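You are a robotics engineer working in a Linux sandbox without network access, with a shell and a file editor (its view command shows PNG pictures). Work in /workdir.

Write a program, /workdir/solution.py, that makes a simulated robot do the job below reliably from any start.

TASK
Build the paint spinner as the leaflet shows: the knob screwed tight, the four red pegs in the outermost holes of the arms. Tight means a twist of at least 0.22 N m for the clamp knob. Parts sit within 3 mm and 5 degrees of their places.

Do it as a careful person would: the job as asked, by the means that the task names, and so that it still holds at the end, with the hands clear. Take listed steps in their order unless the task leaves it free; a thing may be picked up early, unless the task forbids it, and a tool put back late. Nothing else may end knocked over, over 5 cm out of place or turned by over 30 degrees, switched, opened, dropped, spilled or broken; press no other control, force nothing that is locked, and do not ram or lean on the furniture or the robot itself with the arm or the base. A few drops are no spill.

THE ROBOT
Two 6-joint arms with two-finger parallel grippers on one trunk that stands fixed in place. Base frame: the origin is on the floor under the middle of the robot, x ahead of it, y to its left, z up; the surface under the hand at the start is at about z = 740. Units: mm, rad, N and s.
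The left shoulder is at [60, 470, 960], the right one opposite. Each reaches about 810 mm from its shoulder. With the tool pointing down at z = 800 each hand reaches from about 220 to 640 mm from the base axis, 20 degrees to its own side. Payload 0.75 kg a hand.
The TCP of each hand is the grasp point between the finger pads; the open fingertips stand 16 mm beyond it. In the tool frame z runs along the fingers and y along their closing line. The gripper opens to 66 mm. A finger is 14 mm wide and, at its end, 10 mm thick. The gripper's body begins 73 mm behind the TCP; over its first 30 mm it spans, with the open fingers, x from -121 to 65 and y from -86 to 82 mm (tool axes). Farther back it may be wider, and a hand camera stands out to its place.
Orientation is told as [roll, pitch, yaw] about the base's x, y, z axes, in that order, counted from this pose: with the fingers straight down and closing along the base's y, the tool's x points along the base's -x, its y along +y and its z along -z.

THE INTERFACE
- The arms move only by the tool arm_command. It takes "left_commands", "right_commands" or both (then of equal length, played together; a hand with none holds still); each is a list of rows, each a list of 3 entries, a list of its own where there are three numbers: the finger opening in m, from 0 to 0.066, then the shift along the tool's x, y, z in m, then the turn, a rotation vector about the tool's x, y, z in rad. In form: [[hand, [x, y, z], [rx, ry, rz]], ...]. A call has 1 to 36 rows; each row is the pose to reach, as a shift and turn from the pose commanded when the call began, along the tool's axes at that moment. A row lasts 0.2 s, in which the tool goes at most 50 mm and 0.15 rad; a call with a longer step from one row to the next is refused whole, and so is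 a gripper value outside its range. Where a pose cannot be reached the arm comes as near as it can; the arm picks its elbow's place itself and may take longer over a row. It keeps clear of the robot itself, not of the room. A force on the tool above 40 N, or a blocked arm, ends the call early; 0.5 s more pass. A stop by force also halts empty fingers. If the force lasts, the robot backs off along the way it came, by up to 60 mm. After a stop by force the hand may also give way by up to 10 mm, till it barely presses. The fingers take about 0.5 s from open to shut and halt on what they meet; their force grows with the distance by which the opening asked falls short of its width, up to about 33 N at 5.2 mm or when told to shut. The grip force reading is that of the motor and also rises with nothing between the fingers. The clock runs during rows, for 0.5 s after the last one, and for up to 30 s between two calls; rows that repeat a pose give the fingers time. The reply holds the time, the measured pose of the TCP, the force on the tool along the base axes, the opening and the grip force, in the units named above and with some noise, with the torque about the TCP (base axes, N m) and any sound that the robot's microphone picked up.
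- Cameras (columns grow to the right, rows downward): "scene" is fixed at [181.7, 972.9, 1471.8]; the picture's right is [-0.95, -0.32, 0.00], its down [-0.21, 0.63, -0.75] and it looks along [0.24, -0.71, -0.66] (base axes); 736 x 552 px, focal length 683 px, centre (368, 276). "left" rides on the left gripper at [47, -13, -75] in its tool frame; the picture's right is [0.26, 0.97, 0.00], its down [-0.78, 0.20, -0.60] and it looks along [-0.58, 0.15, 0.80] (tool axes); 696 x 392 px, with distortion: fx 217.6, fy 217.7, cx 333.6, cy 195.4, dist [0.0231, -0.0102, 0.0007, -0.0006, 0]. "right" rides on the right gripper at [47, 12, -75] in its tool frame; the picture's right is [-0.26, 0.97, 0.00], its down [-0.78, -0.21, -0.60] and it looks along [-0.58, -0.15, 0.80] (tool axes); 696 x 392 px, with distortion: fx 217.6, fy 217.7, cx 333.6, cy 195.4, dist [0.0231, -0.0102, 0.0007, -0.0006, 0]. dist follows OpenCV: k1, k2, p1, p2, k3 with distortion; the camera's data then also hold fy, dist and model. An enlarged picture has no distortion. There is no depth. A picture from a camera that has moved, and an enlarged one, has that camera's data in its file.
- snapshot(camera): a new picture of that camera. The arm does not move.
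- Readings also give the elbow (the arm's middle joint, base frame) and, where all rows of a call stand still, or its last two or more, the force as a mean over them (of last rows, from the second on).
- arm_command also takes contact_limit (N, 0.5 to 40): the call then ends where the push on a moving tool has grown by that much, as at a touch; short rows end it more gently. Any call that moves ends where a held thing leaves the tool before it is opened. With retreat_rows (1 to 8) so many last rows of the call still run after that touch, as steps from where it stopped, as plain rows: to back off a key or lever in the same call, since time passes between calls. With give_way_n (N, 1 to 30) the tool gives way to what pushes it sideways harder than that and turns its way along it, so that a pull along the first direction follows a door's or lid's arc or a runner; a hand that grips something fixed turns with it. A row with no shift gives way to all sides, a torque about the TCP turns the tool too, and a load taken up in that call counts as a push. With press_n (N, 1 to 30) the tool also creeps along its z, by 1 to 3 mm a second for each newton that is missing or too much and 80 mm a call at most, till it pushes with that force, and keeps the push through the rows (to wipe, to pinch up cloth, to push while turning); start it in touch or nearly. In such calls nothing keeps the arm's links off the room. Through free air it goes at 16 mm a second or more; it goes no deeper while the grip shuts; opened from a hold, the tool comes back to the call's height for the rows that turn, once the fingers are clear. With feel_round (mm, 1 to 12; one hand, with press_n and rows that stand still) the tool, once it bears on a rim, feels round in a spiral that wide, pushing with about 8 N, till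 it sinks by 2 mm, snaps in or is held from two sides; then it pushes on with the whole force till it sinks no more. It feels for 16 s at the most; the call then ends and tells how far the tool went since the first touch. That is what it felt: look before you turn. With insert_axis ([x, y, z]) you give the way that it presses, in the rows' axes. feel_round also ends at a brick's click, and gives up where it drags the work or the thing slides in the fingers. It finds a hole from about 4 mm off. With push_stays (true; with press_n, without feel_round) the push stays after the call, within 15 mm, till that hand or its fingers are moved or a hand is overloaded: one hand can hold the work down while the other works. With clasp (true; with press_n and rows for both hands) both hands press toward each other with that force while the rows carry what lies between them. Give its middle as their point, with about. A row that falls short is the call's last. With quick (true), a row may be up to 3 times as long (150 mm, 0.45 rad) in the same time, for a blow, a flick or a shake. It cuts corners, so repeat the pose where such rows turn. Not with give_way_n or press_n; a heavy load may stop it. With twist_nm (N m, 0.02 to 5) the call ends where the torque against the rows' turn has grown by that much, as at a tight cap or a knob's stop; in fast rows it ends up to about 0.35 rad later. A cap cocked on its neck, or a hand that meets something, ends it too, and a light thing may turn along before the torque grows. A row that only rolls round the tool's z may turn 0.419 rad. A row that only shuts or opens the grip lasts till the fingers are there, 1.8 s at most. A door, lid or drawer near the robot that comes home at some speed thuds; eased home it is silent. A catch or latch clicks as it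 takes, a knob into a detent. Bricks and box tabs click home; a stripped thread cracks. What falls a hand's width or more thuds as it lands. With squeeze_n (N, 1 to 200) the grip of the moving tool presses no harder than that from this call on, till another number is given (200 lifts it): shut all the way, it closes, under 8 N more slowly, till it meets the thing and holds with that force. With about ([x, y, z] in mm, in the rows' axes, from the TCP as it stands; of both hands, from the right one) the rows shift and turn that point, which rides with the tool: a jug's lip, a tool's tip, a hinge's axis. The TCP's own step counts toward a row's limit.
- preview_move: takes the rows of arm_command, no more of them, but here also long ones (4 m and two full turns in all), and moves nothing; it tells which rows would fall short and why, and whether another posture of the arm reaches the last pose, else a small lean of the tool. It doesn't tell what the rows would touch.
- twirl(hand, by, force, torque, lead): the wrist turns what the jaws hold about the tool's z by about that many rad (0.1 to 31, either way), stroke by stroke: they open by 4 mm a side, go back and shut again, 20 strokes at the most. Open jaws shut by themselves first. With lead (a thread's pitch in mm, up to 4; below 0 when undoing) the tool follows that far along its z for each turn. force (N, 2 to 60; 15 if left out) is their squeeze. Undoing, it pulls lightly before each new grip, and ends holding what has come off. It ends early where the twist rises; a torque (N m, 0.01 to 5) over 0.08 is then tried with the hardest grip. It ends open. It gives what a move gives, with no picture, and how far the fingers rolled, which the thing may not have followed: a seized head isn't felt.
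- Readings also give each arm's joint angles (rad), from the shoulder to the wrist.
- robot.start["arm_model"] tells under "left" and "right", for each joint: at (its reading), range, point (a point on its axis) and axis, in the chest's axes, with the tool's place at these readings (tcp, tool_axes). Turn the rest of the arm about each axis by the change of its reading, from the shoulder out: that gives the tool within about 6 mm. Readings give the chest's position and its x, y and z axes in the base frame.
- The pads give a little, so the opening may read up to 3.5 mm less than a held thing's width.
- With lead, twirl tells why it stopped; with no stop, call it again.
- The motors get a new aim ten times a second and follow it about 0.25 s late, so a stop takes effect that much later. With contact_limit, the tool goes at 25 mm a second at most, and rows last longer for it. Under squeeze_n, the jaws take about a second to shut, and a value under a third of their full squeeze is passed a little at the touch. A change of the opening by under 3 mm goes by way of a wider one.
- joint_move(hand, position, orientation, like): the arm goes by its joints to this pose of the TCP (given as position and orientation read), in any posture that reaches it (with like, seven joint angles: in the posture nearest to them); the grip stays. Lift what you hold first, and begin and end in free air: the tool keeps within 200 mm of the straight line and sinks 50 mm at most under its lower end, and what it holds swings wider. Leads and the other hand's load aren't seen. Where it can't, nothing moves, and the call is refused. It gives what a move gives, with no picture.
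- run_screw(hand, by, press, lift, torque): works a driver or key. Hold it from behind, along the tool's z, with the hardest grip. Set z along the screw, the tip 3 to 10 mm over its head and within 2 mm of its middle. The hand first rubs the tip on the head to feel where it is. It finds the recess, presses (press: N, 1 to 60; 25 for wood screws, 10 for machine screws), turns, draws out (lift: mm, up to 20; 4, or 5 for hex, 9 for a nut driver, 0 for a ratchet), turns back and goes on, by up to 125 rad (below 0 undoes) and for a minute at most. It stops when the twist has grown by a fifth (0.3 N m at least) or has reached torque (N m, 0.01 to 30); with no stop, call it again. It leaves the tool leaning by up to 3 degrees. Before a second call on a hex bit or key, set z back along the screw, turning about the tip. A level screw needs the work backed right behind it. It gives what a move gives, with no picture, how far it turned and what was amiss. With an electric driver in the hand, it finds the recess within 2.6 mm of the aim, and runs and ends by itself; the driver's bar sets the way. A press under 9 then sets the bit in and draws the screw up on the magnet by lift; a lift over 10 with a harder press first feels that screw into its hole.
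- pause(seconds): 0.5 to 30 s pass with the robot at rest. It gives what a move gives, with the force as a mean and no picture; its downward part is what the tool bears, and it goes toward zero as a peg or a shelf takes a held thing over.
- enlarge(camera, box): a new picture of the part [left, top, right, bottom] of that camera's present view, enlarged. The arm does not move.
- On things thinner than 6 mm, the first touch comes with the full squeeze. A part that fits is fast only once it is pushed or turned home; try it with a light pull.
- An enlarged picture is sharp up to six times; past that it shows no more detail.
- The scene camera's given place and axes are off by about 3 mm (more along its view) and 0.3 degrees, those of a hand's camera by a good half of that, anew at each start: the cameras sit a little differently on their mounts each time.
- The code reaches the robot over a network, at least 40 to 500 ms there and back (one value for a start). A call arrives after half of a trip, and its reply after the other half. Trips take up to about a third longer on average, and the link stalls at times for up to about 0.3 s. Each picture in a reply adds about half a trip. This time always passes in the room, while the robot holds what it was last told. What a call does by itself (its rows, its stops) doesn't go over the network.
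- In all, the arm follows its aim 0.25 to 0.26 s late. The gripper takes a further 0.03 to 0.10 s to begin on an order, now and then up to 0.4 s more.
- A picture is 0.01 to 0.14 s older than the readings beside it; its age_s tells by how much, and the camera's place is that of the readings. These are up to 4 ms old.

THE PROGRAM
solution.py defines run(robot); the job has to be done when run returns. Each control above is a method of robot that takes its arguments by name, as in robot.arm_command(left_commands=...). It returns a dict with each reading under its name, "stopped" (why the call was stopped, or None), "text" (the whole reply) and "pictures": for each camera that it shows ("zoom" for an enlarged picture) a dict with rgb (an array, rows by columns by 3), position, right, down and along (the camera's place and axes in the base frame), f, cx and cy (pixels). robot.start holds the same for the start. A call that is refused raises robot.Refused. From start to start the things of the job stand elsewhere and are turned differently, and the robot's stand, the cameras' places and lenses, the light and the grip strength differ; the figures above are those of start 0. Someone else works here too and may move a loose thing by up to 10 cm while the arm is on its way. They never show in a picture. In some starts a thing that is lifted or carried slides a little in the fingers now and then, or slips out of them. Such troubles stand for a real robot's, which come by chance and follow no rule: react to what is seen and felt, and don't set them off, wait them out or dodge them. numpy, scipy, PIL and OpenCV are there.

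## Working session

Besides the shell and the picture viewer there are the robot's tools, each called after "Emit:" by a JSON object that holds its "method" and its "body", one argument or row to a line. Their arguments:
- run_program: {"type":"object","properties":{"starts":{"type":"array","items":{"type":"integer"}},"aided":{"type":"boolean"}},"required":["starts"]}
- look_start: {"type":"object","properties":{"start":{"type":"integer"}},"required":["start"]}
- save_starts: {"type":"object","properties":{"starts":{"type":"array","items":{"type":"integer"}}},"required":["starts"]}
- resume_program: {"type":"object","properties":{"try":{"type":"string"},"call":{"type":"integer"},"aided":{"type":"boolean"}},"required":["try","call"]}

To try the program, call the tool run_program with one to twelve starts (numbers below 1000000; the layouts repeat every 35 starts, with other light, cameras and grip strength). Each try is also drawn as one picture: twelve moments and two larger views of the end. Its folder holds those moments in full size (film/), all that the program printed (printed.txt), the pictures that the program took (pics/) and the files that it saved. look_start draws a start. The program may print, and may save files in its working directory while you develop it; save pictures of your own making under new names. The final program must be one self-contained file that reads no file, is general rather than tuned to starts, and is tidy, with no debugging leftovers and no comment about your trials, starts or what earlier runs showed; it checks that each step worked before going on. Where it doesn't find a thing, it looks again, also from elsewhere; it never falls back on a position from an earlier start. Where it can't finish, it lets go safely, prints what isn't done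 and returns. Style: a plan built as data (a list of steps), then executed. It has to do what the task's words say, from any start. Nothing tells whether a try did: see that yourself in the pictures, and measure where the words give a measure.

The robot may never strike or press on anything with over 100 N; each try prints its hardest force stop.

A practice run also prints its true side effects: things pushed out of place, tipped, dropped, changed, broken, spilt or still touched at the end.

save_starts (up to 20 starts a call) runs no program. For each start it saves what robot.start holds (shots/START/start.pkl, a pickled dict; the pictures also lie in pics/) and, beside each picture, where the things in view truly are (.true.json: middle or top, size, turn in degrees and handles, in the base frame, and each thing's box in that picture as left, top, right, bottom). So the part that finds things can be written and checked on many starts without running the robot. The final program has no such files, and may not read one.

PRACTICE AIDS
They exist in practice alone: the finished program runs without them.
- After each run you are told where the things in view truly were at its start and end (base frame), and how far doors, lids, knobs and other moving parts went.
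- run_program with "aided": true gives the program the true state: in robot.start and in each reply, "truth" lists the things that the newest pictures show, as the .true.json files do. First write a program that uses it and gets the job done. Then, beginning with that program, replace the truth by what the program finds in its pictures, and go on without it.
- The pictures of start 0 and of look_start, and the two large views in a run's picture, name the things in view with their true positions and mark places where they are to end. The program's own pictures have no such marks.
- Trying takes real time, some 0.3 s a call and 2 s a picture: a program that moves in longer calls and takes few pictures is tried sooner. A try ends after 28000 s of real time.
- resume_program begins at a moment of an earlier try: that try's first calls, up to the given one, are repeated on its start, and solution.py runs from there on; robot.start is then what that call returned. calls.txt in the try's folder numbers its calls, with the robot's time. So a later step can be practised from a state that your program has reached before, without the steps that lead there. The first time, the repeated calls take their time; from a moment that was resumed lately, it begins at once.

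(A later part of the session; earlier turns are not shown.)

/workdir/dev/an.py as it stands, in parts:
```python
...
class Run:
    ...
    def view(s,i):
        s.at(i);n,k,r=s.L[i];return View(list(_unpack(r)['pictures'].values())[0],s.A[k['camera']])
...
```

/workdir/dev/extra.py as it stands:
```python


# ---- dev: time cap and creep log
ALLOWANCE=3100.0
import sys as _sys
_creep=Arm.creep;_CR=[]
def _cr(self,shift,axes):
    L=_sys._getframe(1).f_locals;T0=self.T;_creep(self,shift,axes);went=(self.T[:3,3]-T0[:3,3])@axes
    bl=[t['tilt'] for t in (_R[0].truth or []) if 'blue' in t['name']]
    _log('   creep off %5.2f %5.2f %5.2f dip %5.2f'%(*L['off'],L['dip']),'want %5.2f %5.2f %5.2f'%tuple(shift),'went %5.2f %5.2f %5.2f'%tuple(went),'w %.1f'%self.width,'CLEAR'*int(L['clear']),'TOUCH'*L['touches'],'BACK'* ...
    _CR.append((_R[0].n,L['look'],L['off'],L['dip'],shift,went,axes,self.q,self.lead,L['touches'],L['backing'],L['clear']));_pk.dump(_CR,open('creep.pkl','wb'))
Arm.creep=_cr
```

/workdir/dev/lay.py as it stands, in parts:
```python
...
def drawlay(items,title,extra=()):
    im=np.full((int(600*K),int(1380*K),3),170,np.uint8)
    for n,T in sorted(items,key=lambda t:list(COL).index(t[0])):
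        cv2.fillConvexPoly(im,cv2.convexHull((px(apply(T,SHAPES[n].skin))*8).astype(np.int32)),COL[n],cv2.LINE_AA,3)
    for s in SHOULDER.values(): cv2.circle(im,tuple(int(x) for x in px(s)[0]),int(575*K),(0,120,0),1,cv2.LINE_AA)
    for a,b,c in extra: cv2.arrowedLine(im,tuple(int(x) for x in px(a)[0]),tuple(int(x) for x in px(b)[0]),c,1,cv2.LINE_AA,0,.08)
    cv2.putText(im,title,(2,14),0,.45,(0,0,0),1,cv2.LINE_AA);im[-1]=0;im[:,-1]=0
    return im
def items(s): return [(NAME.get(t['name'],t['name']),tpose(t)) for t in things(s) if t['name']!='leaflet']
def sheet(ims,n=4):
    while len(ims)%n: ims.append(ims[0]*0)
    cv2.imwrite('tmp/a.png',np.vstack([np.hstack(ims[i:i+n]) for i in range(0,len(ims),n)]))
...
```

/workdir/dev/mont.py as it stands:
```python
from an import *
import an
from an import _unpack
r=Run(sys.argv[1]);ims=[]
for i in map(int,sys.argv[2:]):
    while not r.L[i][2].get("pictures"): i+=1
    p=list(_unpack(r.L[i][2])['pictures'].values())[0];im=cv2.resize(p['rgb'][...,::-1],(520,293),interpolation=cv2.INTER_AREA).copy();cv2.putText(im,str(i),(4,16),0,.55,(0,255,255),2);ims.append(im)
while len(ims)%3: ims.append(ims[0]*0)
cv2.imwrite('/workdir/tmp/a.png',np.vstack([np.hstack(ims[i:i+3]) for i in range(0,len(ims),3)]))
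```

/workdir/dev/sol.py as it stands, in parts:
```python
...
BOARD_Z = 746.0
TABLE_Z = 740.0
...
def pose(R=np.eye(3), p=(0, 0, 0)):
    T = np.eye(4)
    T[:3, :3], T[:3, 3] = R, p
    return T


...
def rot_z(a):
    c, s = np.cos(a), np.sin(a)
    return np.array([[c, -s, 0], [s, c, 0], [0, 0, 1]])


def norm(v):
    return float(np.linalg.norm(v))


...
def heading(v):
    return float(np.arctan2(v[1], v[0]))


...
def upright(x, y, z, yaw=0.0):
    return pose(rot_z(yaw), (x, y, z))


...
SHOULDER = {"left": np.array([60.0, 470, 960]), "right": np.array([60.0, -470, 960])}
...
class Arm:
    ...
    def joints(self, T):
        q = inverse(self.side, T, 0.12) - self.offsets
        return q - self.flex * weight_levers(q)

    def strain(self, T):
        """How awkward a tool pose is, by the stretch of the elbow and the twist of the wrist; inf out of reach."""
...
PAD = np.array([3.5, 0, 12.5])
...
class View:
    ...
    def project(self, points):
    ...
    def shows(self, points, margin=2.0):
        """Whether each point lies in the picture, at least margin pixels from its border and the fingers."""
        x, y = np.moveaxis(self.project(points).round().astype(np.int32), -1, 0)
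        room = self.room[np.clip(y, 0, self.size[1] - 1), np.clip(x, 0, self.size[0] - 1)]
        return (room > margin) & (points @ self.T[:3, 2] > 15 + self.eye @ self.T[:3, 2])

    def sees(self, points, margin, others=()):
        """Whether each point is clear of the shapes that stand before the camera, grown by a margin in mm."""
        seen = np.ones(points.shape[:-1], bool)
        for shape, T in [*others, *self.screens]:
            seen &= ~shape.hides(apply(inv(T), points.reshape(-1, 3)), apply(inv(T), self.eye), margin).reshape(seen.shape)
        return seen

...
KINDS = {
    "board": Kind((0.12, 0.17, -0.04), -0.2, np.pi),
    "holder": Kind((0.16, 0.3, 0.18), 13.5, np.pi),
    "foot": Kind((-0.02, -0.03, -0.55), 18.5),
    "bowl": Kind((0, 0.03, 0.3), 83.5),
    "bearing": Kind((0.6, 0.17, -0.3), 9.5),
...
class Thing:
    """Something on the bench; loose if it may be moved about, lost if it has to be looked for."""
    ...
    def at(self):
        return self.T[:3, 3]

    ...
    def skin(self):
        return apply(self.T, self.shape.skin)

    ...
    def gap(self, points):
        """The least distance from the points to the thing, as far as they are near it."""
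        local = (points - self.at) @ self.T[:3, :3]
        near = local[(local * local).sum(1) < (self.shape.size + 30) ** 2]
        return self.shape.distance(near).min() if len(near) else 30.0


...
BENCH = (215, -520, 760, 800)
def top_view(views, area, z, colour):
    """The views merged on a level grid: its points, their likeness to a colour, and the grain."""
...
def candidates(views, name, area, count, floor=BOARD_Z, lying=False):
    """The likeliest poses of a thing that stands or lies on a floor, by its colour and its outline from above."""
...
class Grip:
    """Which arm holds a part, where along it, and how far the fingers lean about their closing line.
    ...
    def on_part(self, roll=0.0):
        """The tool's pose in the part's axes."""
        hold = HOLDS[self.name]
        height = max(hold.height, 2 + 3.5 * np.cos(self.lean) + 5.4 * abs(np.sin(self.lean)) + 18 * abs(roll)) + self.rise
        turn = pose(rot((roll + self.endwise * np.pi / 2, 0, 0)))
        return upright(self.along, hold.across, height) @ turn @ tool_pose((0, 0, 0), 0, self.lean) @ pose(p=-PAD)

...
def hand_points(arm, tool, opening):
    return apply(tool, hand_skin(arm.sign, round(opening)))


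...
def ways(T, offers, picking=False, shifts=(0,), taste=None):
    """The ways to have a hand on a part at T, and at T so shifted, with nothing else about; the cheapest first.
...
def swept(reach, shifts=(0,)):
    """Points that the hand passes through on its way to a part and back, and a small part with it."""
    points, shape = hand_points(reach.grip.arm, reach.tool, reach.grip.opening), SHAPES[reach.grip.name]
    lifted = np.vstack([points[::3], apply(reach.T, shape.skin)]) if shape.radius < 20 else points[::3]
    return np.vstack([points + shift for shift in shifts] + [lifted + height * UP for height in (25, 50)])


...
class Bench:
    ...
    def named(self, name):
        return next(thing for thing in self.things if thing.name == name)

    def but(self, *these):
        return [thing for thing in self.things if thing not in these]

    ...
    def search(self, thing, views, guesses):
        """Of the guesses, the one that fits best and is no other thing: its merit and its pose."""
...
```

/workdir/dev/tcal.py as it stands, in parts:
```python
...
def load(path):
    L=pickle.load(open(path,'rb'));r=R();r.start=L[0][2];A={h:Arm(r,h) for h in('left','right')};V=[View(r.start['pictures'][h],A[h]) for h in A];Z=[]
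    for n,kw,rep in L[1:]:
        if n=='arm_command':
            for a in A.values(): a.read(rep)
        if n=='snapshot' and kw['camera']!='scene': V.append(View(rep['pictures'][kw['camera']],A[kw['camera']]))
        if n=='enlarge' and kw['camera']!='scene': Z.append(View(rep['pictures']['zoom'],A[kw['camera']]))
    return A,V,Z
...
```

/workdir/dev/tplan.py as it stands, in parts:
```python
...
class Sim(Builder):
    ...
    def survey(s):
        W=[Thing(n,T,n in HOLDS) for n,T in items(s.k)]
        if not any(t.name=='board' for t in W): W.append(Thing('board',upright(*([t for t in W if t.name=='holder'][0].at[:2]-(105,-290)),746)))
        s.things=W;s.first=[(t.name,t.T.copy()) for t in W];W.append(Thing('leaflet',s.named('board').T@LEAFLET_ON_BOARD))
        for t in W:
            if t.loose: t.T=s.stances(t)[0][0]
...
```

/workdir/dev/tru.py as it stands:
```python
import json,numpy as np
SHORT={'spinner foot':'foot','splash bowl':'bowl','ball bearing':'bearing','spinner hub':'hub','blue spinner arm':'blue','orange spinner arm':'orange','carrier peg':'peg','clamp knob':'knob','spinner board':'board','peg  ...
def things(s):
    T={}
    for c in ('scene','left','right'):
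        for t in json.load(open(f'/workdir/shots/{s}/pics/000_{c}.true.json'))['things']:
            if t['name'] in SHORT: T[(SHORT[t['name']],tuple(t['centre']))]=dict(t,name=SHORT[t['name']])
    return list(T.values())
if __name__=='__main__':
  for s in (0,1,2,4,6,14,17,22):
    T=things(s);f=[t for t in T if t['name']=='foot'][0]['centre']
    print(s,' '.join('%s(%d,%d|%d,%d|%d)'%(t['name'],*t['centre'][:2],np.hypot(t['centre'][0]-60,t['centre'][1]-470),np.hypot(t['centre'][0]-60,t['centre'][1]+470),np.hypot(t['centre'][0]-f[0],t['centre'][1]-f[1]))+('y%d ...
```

```bash
cd /workdir; ./build.py dev/rec.py dev/trace.py dev/extra.py >/dev/null; cat dev/lay.py | head -30; cat src/a_geometry.py | sed -n 1,102p | grep -n "def tool_pose" -A8; sed -n 1,58p src/f_parts.py; time python dev/tplan.py 27 29 31
```

```text
import sys;sys.path.insert(0,'dev')
from sol import *
from tru import things
from tcal2 import tpose,NAME
COL={'board':(110,140,170),'holder':(136,192,235),'foot':(82,82,82),'bowl':(208,228,243),'bearing':(60,90,160),'hub':(230,230,230),'blue arm':(163,102,64),'orange arm':(45,116,238),'knob':(30,30,30),'peg':(36,41,200)}
K=.27
def px(p): p=np.atleast_2d(p);return np.c_[(820-p[:,1])*K,(780-p[:,0])*K]
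def drawlay(items,title,extra=()):
    im=np.full((int(600*K),int(1380*K),3),170,np.uint8)
    for n,T in sorted(items,key=lambda t:list(COL).index(t[0])):
        cv2.fillConvexPoly(im,cv2.convexHull((px(apply(T,SHAPES[n].skin))*8).astype(np.int32)),COL[n],cv2.LINE_AA,3)
    for s in SHOULDER.values(): cv2.circle(im,tuple(int(x) for x in px(s)[0]),int(575*K),(0,120,0),1,cv2.LINE_AA)
    for a,b,c in extra: cv2.arrowedLine(im,tuple(int(x) for x in px(a)[0]),tuple(int(x) for x in px(b)[0]),c,1,cv2.LINE_AA,0,.08)
    cv2.putText(im,title,(2,14),0,.45,(0,0,0),1,cv2.LINE_AA);im[-1]=0;im[:,-1]=0
    return im
def items(s): return [(NAME.get(t['name'],t['name']),tpose(t)) for t in things(s) if t['name']!='leaflet']
def sheet(ims,n=4):
    while len(ims)%n: ims.append(ims[0]*0)
    cv2.imwrite('tmp/a.png',np.vstack([np.hstack(ims[i:i+n]) for i in range(0,len(ims),n)]))
if __name__=='__main__':
    sheet([drawlay(items(s),'%d (%d)'%(s,len(items(s)))) for s in range(24)])
100:def tool_pose(p, yaw=0.0, lean=0.0):
101-    """Fingers down, then leaning so that they point ahead along the heading yaw."""
102-    return pose(rot_z(yaw) @ rot_y(-lean) @ FINGERS_DOWN, p)


# ---------------------------------------------------------------- the parts

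def square(x0, y0, x1, y1, z):
    corners = [(x0, y0, z), (x1, y0, z), (x1, y1, z), (x0, y1, z)]
    return list(zip(corners, corners[1:] + corners[:1]))


def bar_shape(length, width, height, holes, notch_up=False):
    x, y = length / 2, width / 2
    rings = [(at, 0, height / 2 if notch_up and at == 0 else height, 4.27) for at in holes]
    if notch_up:
        boxes = [((-x, -y, 0), (x, y, height / 2))] + [((s * 10.5, -y, 0), (s * x, y, height)) for s in (-1, 1)]
        top = square(-x, -y, -10.5, y, height) + square(10.5, -y, x, y, height)
    else:
        boxes, top = [((-x, -y, 0), (x, y, height))], square(-x, -y, x, y, height)
    return Shape(boxes, rings=rings, lines=top + square(-x, -y, x, y, 0))


LUGS = [(a * 14.1, b * 14.1) for a in (-1, 1) for b in (-1, 1)]
ARM_HOLES = (-92, -58, 0, 58, 92)
SHAPES = {
    "board": Shape([((-180, -450, -6), (180, 450, 0))], lines=square(-180, -450, 180, 450, 0), spacing=100),
    "leaflet": Shape([((0, -210, -30), (328, 210, 0))], lines=square(0, -210, 328, 210, 0), spacing=100),
    "holder": bar_shape(200, 36, 14, (-75, -25, 25, 75)),
    "foot": Shape(rounds=[(0, 19, 64.7, 0), (19, 34.6, 19.9, 0), (34, 36, 18, 0), (36, 59.7, 5.8, 0), (59, 62, 4.3, 0)],
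                  rings=[(0, 0, z, r) for z, r in ((0.5, 64.7), (19, 64.7), (34.6, 19.9), (36, 18), (59.7, 5.8), (62, 4.3))],
                  flanks=[(36, 59.7, 5.85, 5.85)], spacing=10),
    "spindle": Shape(rounds=[(36, 59.7, 5.8, 0), (59, 62, 4.3, 0)], flanks=[(36, 59.7, 5.85, 5.85)],
                     rings=[(0, 0, 59.7, 5.8), (0, 0, 62, 4.3)]),
    "bowl": Shape(rounds=[(0, 3, 125, 20.4), (0, 84, 125, 122), (0, 12, 24.3, 20.4)], spacing=14,
                  rings=[(0, 0, 84, 125), (0, 0, 84, 122), (0, 0, 12, 20.4), (0, 0, 12, 24.3)]),
    "collar": Shape(rounds=[(0, 12, 24.3, 20.4)], rings=[(0, 0, 12, 20.4), (0, 0, 12, 24.3)]),
    "bearing": Shape(rounds=[(0, 9.6, 16, 6.15)],
                     rings=[(0, 0, z, r) for z, r in ((10, 6.05), (9.6, 8.98), (9.6, 13.03), (10, 15.7), (0.4, 15.75))]),
    "hub": Shape([((x - 3.3, y - 3.3, 30), (x + 3.3, y + 3.3, 37)) for x, y in LUGS], [(0, 30, 24, 0), (30, 52, 4, 0)],
                 rings=[(0, 0, 0, 23.8), (0, 0, 30, 23.65), (0, 0, 53, 3.05)], flanks=[(0, 30, 23.85, 23.85), (30, 52, 4, 4)],
                 lines=[line for x, y in LUGS for half, z in ((3.3, 37), (2.6, 39))
                        for line in square(x - half, y - half, x + half, y + half, z)]),
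    "blue arm": bar_shape(210, 19.9, 12, ARM_HOLES, notch_up=True),
    "orange arm": bar_shape(210, 20.08, 12, ARM_HOLES),
    "knob": Shape(rounds=[(1, 15.7, 16.8, 0), (0, 18, 14.9, 0)], flanks=[(1.2, 15.7, 16.9, 16.9)],
                  rings=[(0, 0, 1.2, 16.8), (0, 0, 15.7, 16.8), (0, 0, 18, 14.9)]),
    "peg": Shape(rounds=[(0, 11, 3.75, 0), (11, 32.7, 8, 0), (32, 36, 6, 0), (36, 40, 3.5, 0)],
                 rings=[(0, 0, 11, 8), (0, 0, 32.7, 8), (0, 0, 40, 3.45)],
                 flanks=[(1, 11, 3.75, 3.75), (11, 32.7, 8, 8), (32.7, 39.3, 8, 4.3)]),
}


@dataclasses.dataclass
class Kind:
    """How a thing is recognised: its colour, the height of its telling slice and the turn after
    which it looks the same (0 if it is round)."""
    colour: tuple
    level: float
    period: float = 0.0

27 18 19s slide 178 l0/0.00(0.0); FAIL the peg is out of reach 
     [338. 181.] ['l0.00 s22 a88 j2.1', 'l0.00 s22 a88 j1.5', 'l0.00 s22 a88 j1.6']
29 15 12s aside peg l0/0.00(0.0)>l0/0.00(0.0); slide 47 l0/0.00(0.0) 
     [463. 200.] ['l0.15 s29 a86 j0.9', 'l0.15 s29 a86 j1.7', 'l-0.15 s15 a81 j1.7', 'l0.30 s36 a80 j1.5']
31 17 12s aside blue l30/0.00(0.0)>l30/0.00(0.0); aside peg l0/0.00(0.0)>l0/0.00(0.0); slide 127 l0/0.00(0.0) 
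     [333. 250.] ['l0.15 s29 a88 j2.4', 'l-0.15 s15 a83 j1.7', 'l0.15 s29 a88 j1.9', 'l0.00 s22 a88 j2.2']
real	0m43.654s
user	0m43.288s
sys	0m0.441s
```

```bash
cd /workdir; cat > dev/t27.py <<'E'
import sys;sys.path.insert(0,'dev')
from tplan import *
s=Sim(27);s.survey();np.set_printoptions(precision=2)
peg=max((t for t in s.things if t.name=='peg'),key=lambda t:t.at[0]);print(peg.at,s.named('leaflet').at,[ (t.name,t.at) for t in s.things if t.name=='holder'])
for lean in (0.58,.68,.76,.86,.96,1.05,1.15):
    g=Grip(s.arms[1],'peg',0.0,lean)
    W=ways(peg.T,{g:0.0},True)
    out=[]
    for r in W[:3]:
        P=swept(r);out.append((round(r.cost,1),'j3 %.2f'%g.arm.joints(r.tool)[2],'low %.0f'%P[:,2].min(),[(t.name,round(t.gap(P),1)) for t in s.but(peg) if t.gap(P)<14]))
    print(lean,len(W),out)
L=s.named('leaflet');print(L.skin.min(0),L.skin.max(0))
E
python dev/t27.py; cd dev; python mont.py 036_start27 27 29 31 33 42 46
```

```text
[ 779. -295.  740.] [648.  -8. 740.] [('holder', array([ 553., -295.,  746.]))]
0.58 0 []
0.68 0 []
0.76 0 []
0.86 0 []
0.96 0 []
1.05 0 []
1.15 0 []
[ 648.   -218.    722.33] [ 865.43  202.   1005.07]
```

View /workdir/tmp/a.png

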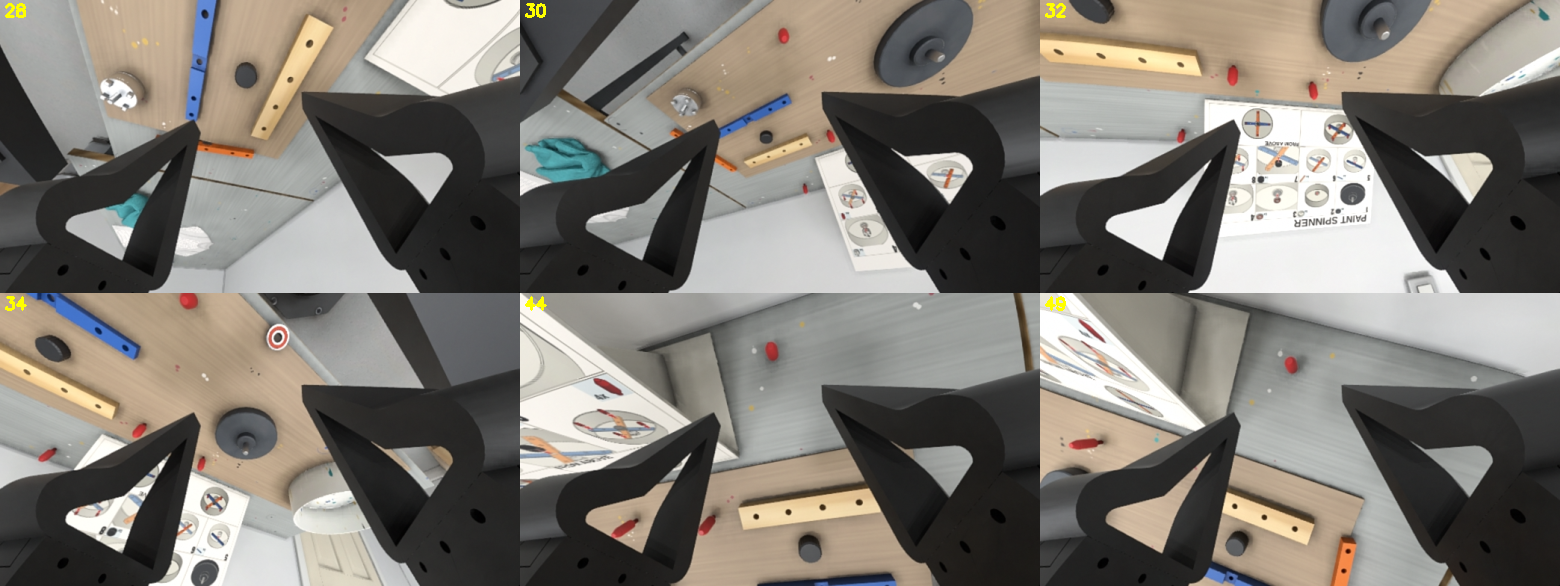

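```bash
cd /workdir; cat >> dev/t27.py <<'E'
a=s.arms[1]
for lean in (.58,.68,.76,.86,.96,1.05,1.15,1.3):
    g=Grip(a,'peg',0.0,lean);yaw=heading(peg.at-SHOULDER['right'])
    T=pose(rot_z(yaw),peg.at)@g.on_part();print(lean,T[:3,3],a.joints(T),a.strain(T),hand_points(a,T,26)[:,2].min())
print(PAD,peg.T)
E
python dev/t27.py | tail -14
```

```text
1.15 0 []
[ 648.   -218.    722.33] [ 865.43  202.   1005.07]
0.58 [ 775.19 -295.93  774.87] [ 0.24  1.34  0.32  0.    0.9  -0.  ] inf 756.6130514666207
0.68 [ 774.01 -296.22  774.42] [ 0.24  1.37  0.32  0.    0.78 -0.  ] inf 756.383013154672
0.76 [ 773.1  -296.44  773.97] [ 0.24  1.28  0.52  0.    0.58 -0.  ] inf 756.2428981588099
0.86 [ 772.01 -296.7   773.31] [ 0.24  1.21  0.73  0.    0.34 -0.  ] inf 756.1241190217913
0.96 [ 771.   -296.95  772.54] [ 0.24  1.17  0.86  0.    0.15 -0.  ] inf 756.0690455799211
1.05 [ 770.16 -297.15  771.76] [ 0.24  1.17  0.94 -3.14  0.01  3.14] inf 749.8332308993332
1.15 [ 769.3  -297.36  770.8 ] [ 0.24  1.17  0.99  3.14  0.18 -3.14] inf 739.5609550475447
1.3 [ 768.21 -297.63  769.22] [ 0.24  1.21  1.03 -3.14  0.4   3.14] inf 724.6137656015785
[ 3.5  0.  12.5] [[  -0.87    0.48    0.    779.  ]
 [  -0.48   -0.87    0.   -295.  ]
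 [   0.      0.      1.    740.  ]
 [   0.      0.      0.      1.  ]]
```

```bash
cd /workdir; python - <<'E'
import pickle,numpy as np,glob
s=pickle.load(open('shots/27/start.pkl','rb'));m=s['arm_model']['right']
print([ (j['range']) for j in (m['joints'] if 'joints' in m else m)])
np.set_printoptions(precision=3,suppress=True,linewidth=200)
for d in sorted(glob.glob('runs/036_*/calib.pkl')):
    c=pickle.load(open(d,'rb'));print(d[5:16],c[0][0],c[1][0],c[1][1][1:3])
E
python - <<'E'
import sys;sys.path.insert(0,'/workdir/dev');import os;os.chdir('/workdir')
from lay import *
ims=[drawlay(items(s),'%d (%d)'%(s,len(items(s)))) for s in range(34)];sheet(ims)
for s in range(34):
    for n,T in items(s):
        d=min(norm(T[:2,3]-x[:2]) for x in SHOULDER.values())
        if n!='board' and n!='holder' and (d>640 or T[0,3]<290): print(s,n,T[:3,3].round(),round(d))
E
```

```text
0 peg [590. -44. 746.] 680
0 peg [610.  87. 746.] 670
1 foot [544.   8. 746.] 669
1 hub [283. -53. 746.] 473
1 peg [ 281. -231.  746.] 326
1 knob [ 683. -190.  740.] 683
2 bearing [580.  24. 746.] 685
2 peg [ 272. -211.  746.] 335
3 peg [622.  -5. 746.] 729
4 peg [ 274. -279.  746.] 287
5 blue arm [ 286. -370.  740.] 247
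5 peg [562. -64. 746.] 646
6 hub [ 672. -207.  746.] 666
6 peg [603. 109. 746.] 652
7 blue arm [ 286. -148.  746.] 393
7 knob [278. 143. 746.] 393
8 peg [272.  -5. 746.] 511
9 bearing [287. 225. 746.] 334
9 hub [283. 134. 746.] 403
9 peg [599. -80. 746.] 665
10 peg [562.  61. 746.] 648
11 foot [528. -17. 746.] 651
11 peg [ 687. -208.  740.] 680
11 peg [ 652. -173.  746.] 662
12 orange arm [523.   5. 746.] 656
13 hub [ 284. -297.  746.] 283
13 peg [ 281. -206.  746.] 344
13 peg [ 618. -112.  746.] 663
14 peg [536.  35. 746.] 645
14 peg [ 665. -159.  746.] 680
17 orange arm [ 669. -140.  740.] 693
18 peg [284. 258. 746.] 308
19 bearing [276. -55. 746.] 468
19 hub [ 288. -124.  746.] 414
19 peg [ 614. -107.  746.] 662
21 peg [ 657. -128.  740.] 688
21 peg [536.  30. 746.] 648
22 peg [592.  96. 746.] 650
22 knob [ 271. -100.  746.] 426
23 peg [616.  49. 746.] 697
24 bearing [288. -49. 746.] 479
25 hub [576.  64. 746.] 657
26 bearing [608.  76. 746.] 675
26 hub [ 284. -159.  746.] 383
26 peg [611.   4. 746.] 722
27 bearing [271. -39. 746.] 480
27 peg [571.   0. 746.] 694
27 peg [ 779. -295.  740.] 740
28 orange arm [614. 121. 746.] 655
28 peg [ 636. -151.  740.] 658
28 peg [ 639. -105.  740.] 684
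29 hub [663. -95. 740.] 710
29 orange arm [287.  96. 746.] 437
30 peg [ 600. -125.  746.] 641
30 peg [639. -90. 740.] 693
31 hub [ 287. -154.  746.] 389
31 blue arm [266.  16. 746.] 499
33 bearing [611. -51. 746.] 692
33 orange arm [273. -56. 746.] 466
33 peg [573.  50. 746.] 663Traceback (most recent call last):
  File "<stdin>", line 3, in <module>
TypeError: string indices must be integers, not 'str'
```

View /workdir/tmp/a.png

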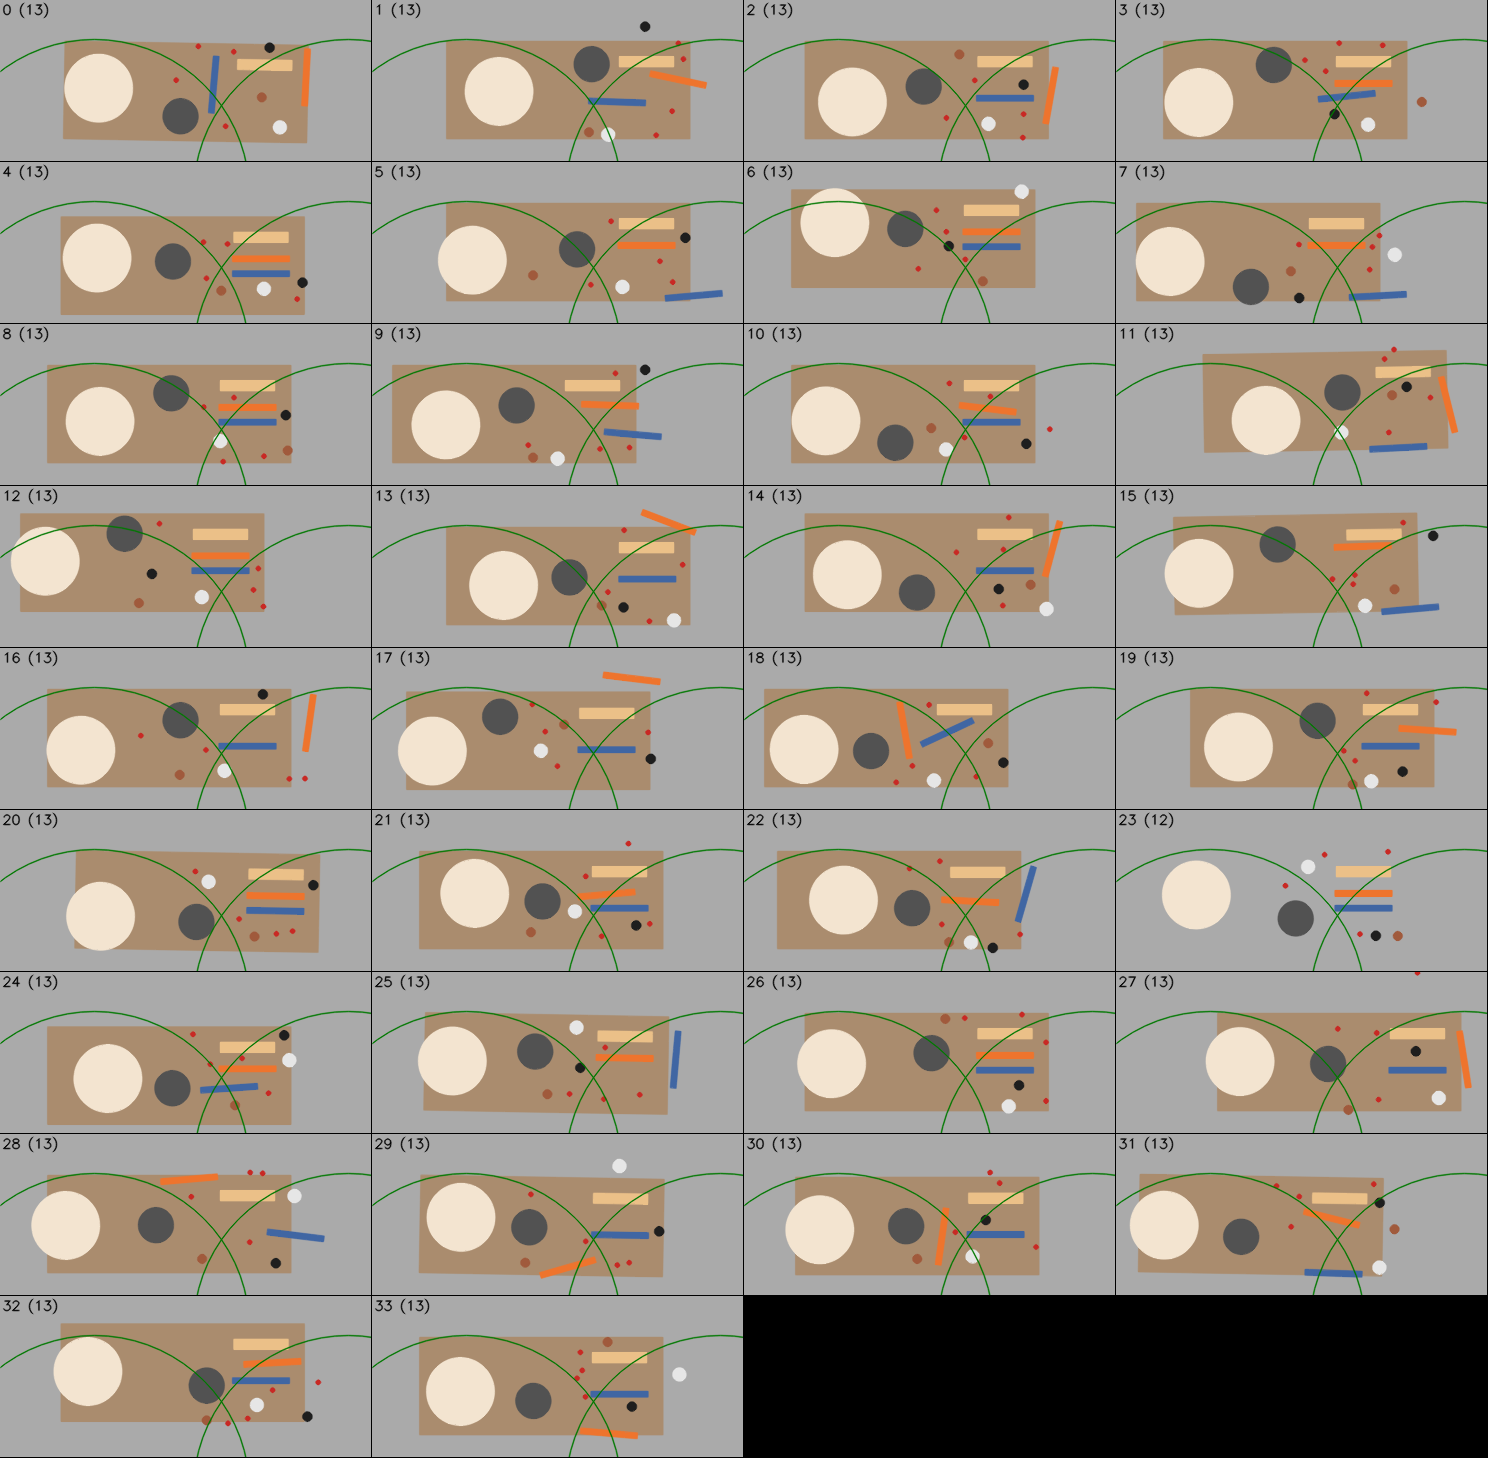

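```bash
cd /workdir; python - <<'E'
import pickle,numpy as np,glob
s=pickle.load(open('shots/27/start.pkl','rb'));m=s['arm_model']['right']
print(str(m)[:1200])
np.set_printoptions(precision=3,suppress=True,linewidth=200)
for d in sorted(glob.glob('runs/036_*/calib.pkl')):
    c=pickle.load(open(d,'rb'));print(d[5:16],c[0][0],c[1][0],c[1][1][1:3])
E
grep -n "BENCH" src/*.py; cat src/i_search.py
```

```text
{'at': [0.69953, 0.09582, 0.0, 1.54549, 0.0, 1.51285, 0.69726], 'range': [[-3.05433, 3.05433], [-1.81514, 1.22173], [0.0, 0.0], [0.03491, 3.10669], [-3.05433, 3.05433], [-1.8326, 2.19911], [-3.05433, 3.05433]], 'point': [[60.0, -470.0, -48.1], [60.0, -470.0, 0.0], [60.0, -470.0, 0.0], [127.3, -413.3, 292.9], [280.0, -284.9, 278.8], [356.3, -220.7, 271.8], [355.3, -221.5, 167.0]], 'axis': [[0.0, 0.0, 1.0], [-0.6439, 0.7652, 0.0], [0.0, 0.0, 0.0], [-0.6439, 0.7652, 0.0], [0.7632, 0.6423, -0.0705], [-0.6439, 0.7652, 0.0], [-0.0096, -0.0081, -0.9999]], 'slides': [False, False, False, False, False, False, False], 'tcp': [354.5, -222.3, 72.0], 'tool_axes': [[-1.0, -0.0014, 0.0088], [-0.0014, 1.0, -0.0081], [-0.0088, -0.0081, -0.9999]]}
036_start24 [ 0.014  0.001 -0.001 -0.035 -0.004 -0.04 ] [ 0.021  0.004 -0.006 -0.044 -0.027 -0.007] [-0.004 -0.   ]
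036_start25 [ 0.022  0.    -0.001 -0.06   0.003  0.016] [ 0.012  0.001 -0.001 -0.031 -0.006 -0.   ] [ 0.006 -0.002]
036_start26 [-0.019  0.002 -0.004  0.034 -0.003 -0.005] [-0.033 -0.012  0.013  0.079  0.025 -0.035] [ 0.023 -0.008]
036_start27 [ 0.013 -0.004  0.007 -0.03   0.028  0.002] [ 0.012 -0.001  0.003 -0.026  0.006 -0.017] [0.006 0.006]
036_start28 [ 0.011 -0.005  0.007 -0.038  0.014 -0.047] [-0.02  -0.015  0.022  0.064 -0.005 -0.043] [ 0.022 -0.009]
036_start29 [-0.005  0.003 -0.004 -0.     0.004  0.054] [ 0.007  0.003 -0.003 -0.025  0.015 -0.   ] [-0.016  0.01 ]
036_start30 [-0.021 -0.001  0.     0.052  0.003  0.092] [ 0.018  0.003 -0.002 -0.047 -0.     0.018] [-0.004  0.004]
036_start31 [ 0.007 -0.007  0.008 -0.001  0.026  0.023] [ 0.002 -0.008  0.009  0.012 -0.007 -0.064] [ 0.003 -0.003]
036_start32 [-0.     0.002 -0.003  0.023  0.038 -0.01 ] [ 0.026  0.002 -0.004 -0.047 -0.008  0.017] [0.001 0.005]
036_start33 [ 0.008 -0.    -0.002 -0.037  0.007 -0.009] [-0.008 -0.008  0.012  0.014  0.007 -0.063] [0.007 0.003]
src/i_search.py:6:BENCH = (215, -520, 760, 800)
src/k_bench.py:228:        guesses = {name: candidates(views, name, BENCH, CONTENTS.count(name) + 3) for name in set(CONTENTS)}


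# ---------------------------------------------------------------- finding things

CELL = 1.5
BENCH = (215, -520, 760, 800)


def top_view(views, area, z, colour):
    """The views merged on a level grid: its points, their likeness to a colour, and the grain."""
    xs, ys = np.arange(area[0], area[2], CELL), np.arange(area[1], area[3], CELL)
    grid = np.dstack(np.broadcast_arrays(xs[:, None], ys, z)).astype(np.float32)
    total = np.zeros(grid.shape[:2] + (4,), np.float32)
    for view in views:
        window = np.s_[:, slice(*np.searchsorted(ys, view.eye[1] + np.array([-450, 450])))]
        if grid[window].shape[1] > 3:
            distance = view.distance(grid[window])
            weight = (view.shows(grid[window], 3) & view.sees(grid[window], 2) & (distance < 550)) * (300 / distance) ** 3
            flat = sample(view.rgb, view.project(grid[window])).astype(np.float32)
            layers = np.dstack([likeness(flat, view.brightness, colour), grain(flat), np.ones_like(weight)])
            total[window] += weight[..., None] * layers
    merged = total[..., :3] / (total[..., 3:] + 0.05)
    return grid, merged[..., 0], cv2.GaussianBlur(merged[..., 1:], (0, 0), 0.8)


def candidates(views, name, area, count, floor=BOARD_Z, lying=False):
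    """The likeliest poses of a thing that stands or lies on a floor, by its colour and its outline from above."""
    shape, kind = SHAPES[name], KINDS[name]
    rest, level = (on_its_side(name), shape.radius) if lying else (np.eye(4), kind.level)
    yaws = np.arange(0, kind.period, 0.085) if kind.period > 2 and name != "board" else [0.0]
    yaws = np.arange(24) * np.pi / 12 if lying else yaws
    grid, alike, field = top_view(views, area, floor + level, kind.colour)
    half = int(np.hypot(*apply(rest, shape.skin)[:, :2].T).max() / CELL) + 6
    span = CELL * np.arange(-half, half + 1)
    cut = np.stack(np.broadcast_arrays(span[:, None], span, level), -1).reshape(-1, 3)
    scores = []
    for yaw in yaws:
        distance = shape.distance(apply(inv(pose(rot_z(yaw)) @ rest), cut)).reshape(len(span), -1)
        body, around = 1.0 * (distance < 0), 1.0 * (abs(distance - 5) < 3)
        edge = grain(cv2.GaussianBlur(100 * body.astype(np.float32), (0, 0), 0.6)[..., None].repeat(3, 2), 30)
        kernels = [body / body.sum() - around / around.sum(), *np.moveaxis(edge / np.linalg.norm(edge, axis=2).sum(), 2, 0)]
        scores.append(sum(cv2.filter2D(np.ascontiguousarray(layer), -1, np.float32(kernel), borderType=cv2.BORDER_CONSTANT)
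                          for layer, kernel in zip((alike, field[..., 0], field[..., 1]), kernels)))
    best, found = np.max(scores, axis=0), []
    for _ in range(count):
        cell = np.unravel_index(best.argmax(), best.shape)
        found.append((best[cell], upright(*grid[cell][:2], floor, yaws[np.argmax([s[cell] for s in scores])]) @ rest))
        best[np.linalg.norm(grid - grid[cell], axis=2) < np.clip(2 * shape.radius, 24, 50)] = -1
    return found


def slanting_bars(views, name, area):
    """Poses of a bar that lies at any slant, from the space that has its colour in all views that show it."""
    axes = steps(area[0], area[2], 5), steps(area[1], area[3], 5), steps(TABLE_Z, 885, 5)
    grid = np.stack(np.meshgrid(*axes), -1).reshape(-1, len(axes[2]), 3).astype(np.float32)
    votes = 0
    for view in views:
        alike = sample(likeness(view.rgb, view.brightness, KINDS[name].colour), view.project(grid)) > 0.2
        votes = votes + view.shows(grid) * np.where(alike, 1, -9)
    points = grid[votes >= 2].astype(float)
    if len(points) < 60:
        return []
    pairs = np.random.default_rng(0).choice(points, (300, 2))
    body = max((points[np.linalg.norm(np.cross(points - a, unit(b - a)), axis=1) < 14] for a, b in pairs if norm(b - a) > 30),
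               key=len, default=points)
    middle = body.mean(0)
    along = np.linalg.svd(body - middle, full_matrices=False)[2][0]
    R = rot_z(heading(along)) @ rot_y(-np.arcsin(along[2]))
    low, high = np.percentile((body - middle) @ along, (1, 99))
    return [pose(R, middle + x * along - z * R[:, 2]) @ pose(rot((roll, 0, 0)))
            for x in ((low + high) / 2, low + 103, high - 103) for z in (6, 1) for roll in (0, -0.35, 0.35)]


def tipped(T, by=0.42):
    """A pose, and the same tipped over a little to each side."""
    return [T] + [shifted(T, 10 * by * UP) @ pose(rot(by * rot_z(k * np.pi / 4)[:, 0])) for k in range(8)]
```

```bash
cd /workdir/dev; cat > t29.py <<'E'
from an import *
r=Run('036_start29');B=r.B
idx=[i for i in range(1,41) if r.L[i][0]=='snapshot'][:16];V=[r.view(i) for i in idx]
hub=np.array([663,-95,740.])
ims=[]
for i,v in zip(idx,V):
    p=hub+(0,0,30)
    if v.shows(p[None],3)[0]:
        px=v.project(p[None])[0];print(i,px,round(norm(v.eye-p)),v.sees(p[None],2))
        x,y=px.astype(int);im=cv2.copyMakeBorder(v.rgb,60,60,60,60,0)[y:y+120,x:x+120,::-1];ims.append(cv2.resize(im,(300,300),interpolation=cv2.INTER_CUBIC))
for floor in (BOARD_Z,TABLE_Z): print([(round(s,2),T[:2,3]) for s,T in candidates(V,'hub',BENCH,8,floor)])
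g,alike,f=top_view(V,(500,-300,760,100),770,KINDS['hub'].colour)
ims.append(cv2.resize(np.dstack([np.clip(alike*200,0,255)]*3).astype(np.uint8),(450,300)))
cv2.imwrite('/workdir/tmp/a.png',np.hstack(ims))
E
python t29.py; grep -n "survey\|find\|TROUBLE" ../runs/036_start29/trace.txt | head | cut -c1-260; awk '$3=="fit" && $4=="hub" && $1<330' ../runs/036_start29/trace.txt | sort -k5 -n -r | head -5
```

```text
14 [384.8 271.7] 516 [ True]
16 [287.7 179.1] 438 [ True]
20 [591.2 236.2] 465 [ True]
26 [549.3  64.4] 459 [ True]
32 [299.5 159.5] 381 [ True]
38 [200.9 170.6] 290 [ True]
[(np.float32(0.43), array([234.5, 324.5])), (np.float32(0.43), array([434., 236.])), (np.float32(0.39), array([234.5, 392. ])), (np.float32(0.38), array([236., 452.])), (np.float32(0.36), array([740. , 387.5])), (np.float32(0.36), array([219.5, 203. ])), (np.float32(0.35), array([233., 275.])), (np.float32(0.34), array([633.5, 341. ]))]
[(np.float32(0.45), array([435.5, 236. ])), (np.float32(0.44), array([738.5, 390.5])), (np.float32(0.43), array([234.5, 326. ])), (np.float32(0.38), array([236. , 396.5])), (np.float32(0.37), array([311. , 255.5])), (np.float32(0.37), array([236. , 456.5])), (np.float32(0.37), array([641. , 345.5])), (np.float32(0.36), array([ 230., -214.]))]
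2:  40   75   find hub[236. 313. 740.]
28: 158  488    TROUBLE the hub is nowhere to be seen
30: 196  567   find hub[235. 286. 740.]
50: 284  885  survey cpu 395 board[437. 192. 745.] holder[ 538. -100.  746.] foot[433. 237. 747.] bowl[472. 491. 746.] blue arm[403. -98. 746.] orange arm[284.  95. 746.] knob[ 418. -243.  745.] bearing[303. 253. 747.] peg[ 301. -132.  745.] peg[293. -87. 745.
```

View /workdir/tmp/a.png

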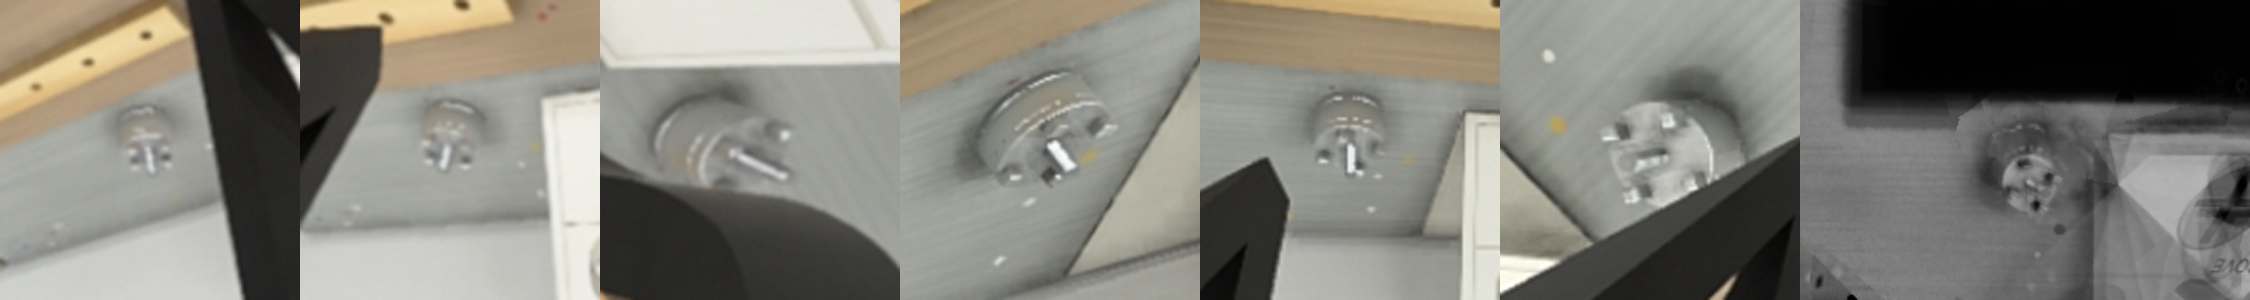

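```bash
cd /workdir/dev; cat > t29.py <<'E'
from an import *
import re
r=Run('036_start29');B=r.B
idx=[i for i in range(1,41) if r.L[i][0]=='snapshot'][:16];V=[r.view(i) for i in idx]
hub=np.array([663,-95,740.])
B.things=[Thing('board',upright(437,192,745))]
t=time.time()
for area in (BENCH,(250,-640,810,800)):
  C=candidates(V,'hub',area,40,BOARD_Z);print(time.time()-t)
  for k,(s,T) in enumerate(C):
    if norm(T[:2,3]-hub[:2])<25 or k<0:
        t=time.time();th=Thing('hub',T);m,T2=B.search(th,V,[(1.0,T)]);print(k,s,T[:3,3],m,T2[:3,3],time.time()-t)
t=time.time();print([round(B.search(Thing('hub',T),V,[(1.0,T)])[0],2) for s,T in C[:25]],time.time()-t)
for i in range(41,160):
    if r.L[i][0]=='snapshot':
        v=r.view(i);p=(hub+(0,0,30))[None]
        if v.shows(p,3)[0] and norm(v.eye-p)<330:
            C=candidates([v],'hub',(hub[0]-150,hub[1]-150,hub[0]+150,hub[1]+150),8)
            print(i,round(norm(v.eye-p)),[(k,round(float(s),2),round(B.search(Thing('hub',T),[v],[(1.0,T)])[0],2)) for k,(s,T) in enumerate(C) if norm(T[:2,3]-hub[:2])<25])
E
python t29.py; cat ../src/c_view.py | sed -n 1,104p | grep -n "def likeness" -A22
```

```text
1.7767183780670166
39 0.2289483 [ 654.5 -100.   746. ] 0.6953846153846154 [659.8 -96.1 739.8] 0.774256706237793
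2.647665023803711
27 0.2350542 [ 655. -100.  746.] 0.68 [659.7 -96.1 739.9] 0.7430763244628906
[np.float64(0.32), np.float64(0.18), np.float64(0.23), np.float64(0.41), np.float64(0.17), np.float64(0.09), np.float64(0.31), np.float64(0.29), np.float64(0.22), np.float64(0.15), np.float64(0.2), np.float64(0.29), np.float64(0.33), np.float64(0.14), np.float64(0.22), np.float64(0.17), np.float64(0.16), np.float64(0.22), np.float64(0.36), np.float64(0.15), np.float64(0.33), np.float64(0.12), np.float64(0.17), np.float64(0.19), np.float64(0.11)] 14.756651401519775
109 294 [(1, 0.38, np.float64(0.66))]
125 231 [(0, 0.7, np.float64(0.69))]
27:def likeness(rgb, brightness, colour):
28-    """How like a colour each pixel is, from 0 to 1.  A colour is log red/green, log green/blue
29-    and the log brightness over that of the whole picture."""
30-    r, g, b = np.moveaxis(np.log(rgb.astype(np.float32) + 8), -1, 0)
31-    chroma = ((r - g - colour[0]) ** 2 + (g - b - colour[1]) ** 2) / (0.08 + 0.2 * norm(colour[:2])) ** 2
32-    return np.exp(-0.5 * (chroma + (((r + g + b) / 3 - np.log(brightness + 8) - colour[2]) / 0.35) ** 2))
33-
34-
35-class View:
36-    """A picture from a hand's camera, placed by that arm's calibration."""
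37-
38-    def __init__(self, picture, arm):
39-        self.arm = arm
40-        self.rgb = picture["rgb"]
41-        self.size = np.array(self.rgb.shape[1::-1])
42-        self.focal = np.float32([picture["f"], picture.get("fy", picture["f"])])
43-        self.centre = np.float32([picture["cx"], picture["cy"]]) - 0.5
44-        self.dist = np.float32(picture.get("dist", np.zeros(5)))
45-        self.q = inverse(arm.side, camera_pose(picture) @ inv(arm.given_mount))
46-        self.width = arm.width
47-        self.screens = []
48-        self.place()
49-        self.brightness = np.median(self.rgb[self.room > 3][::7].mean(1))
```

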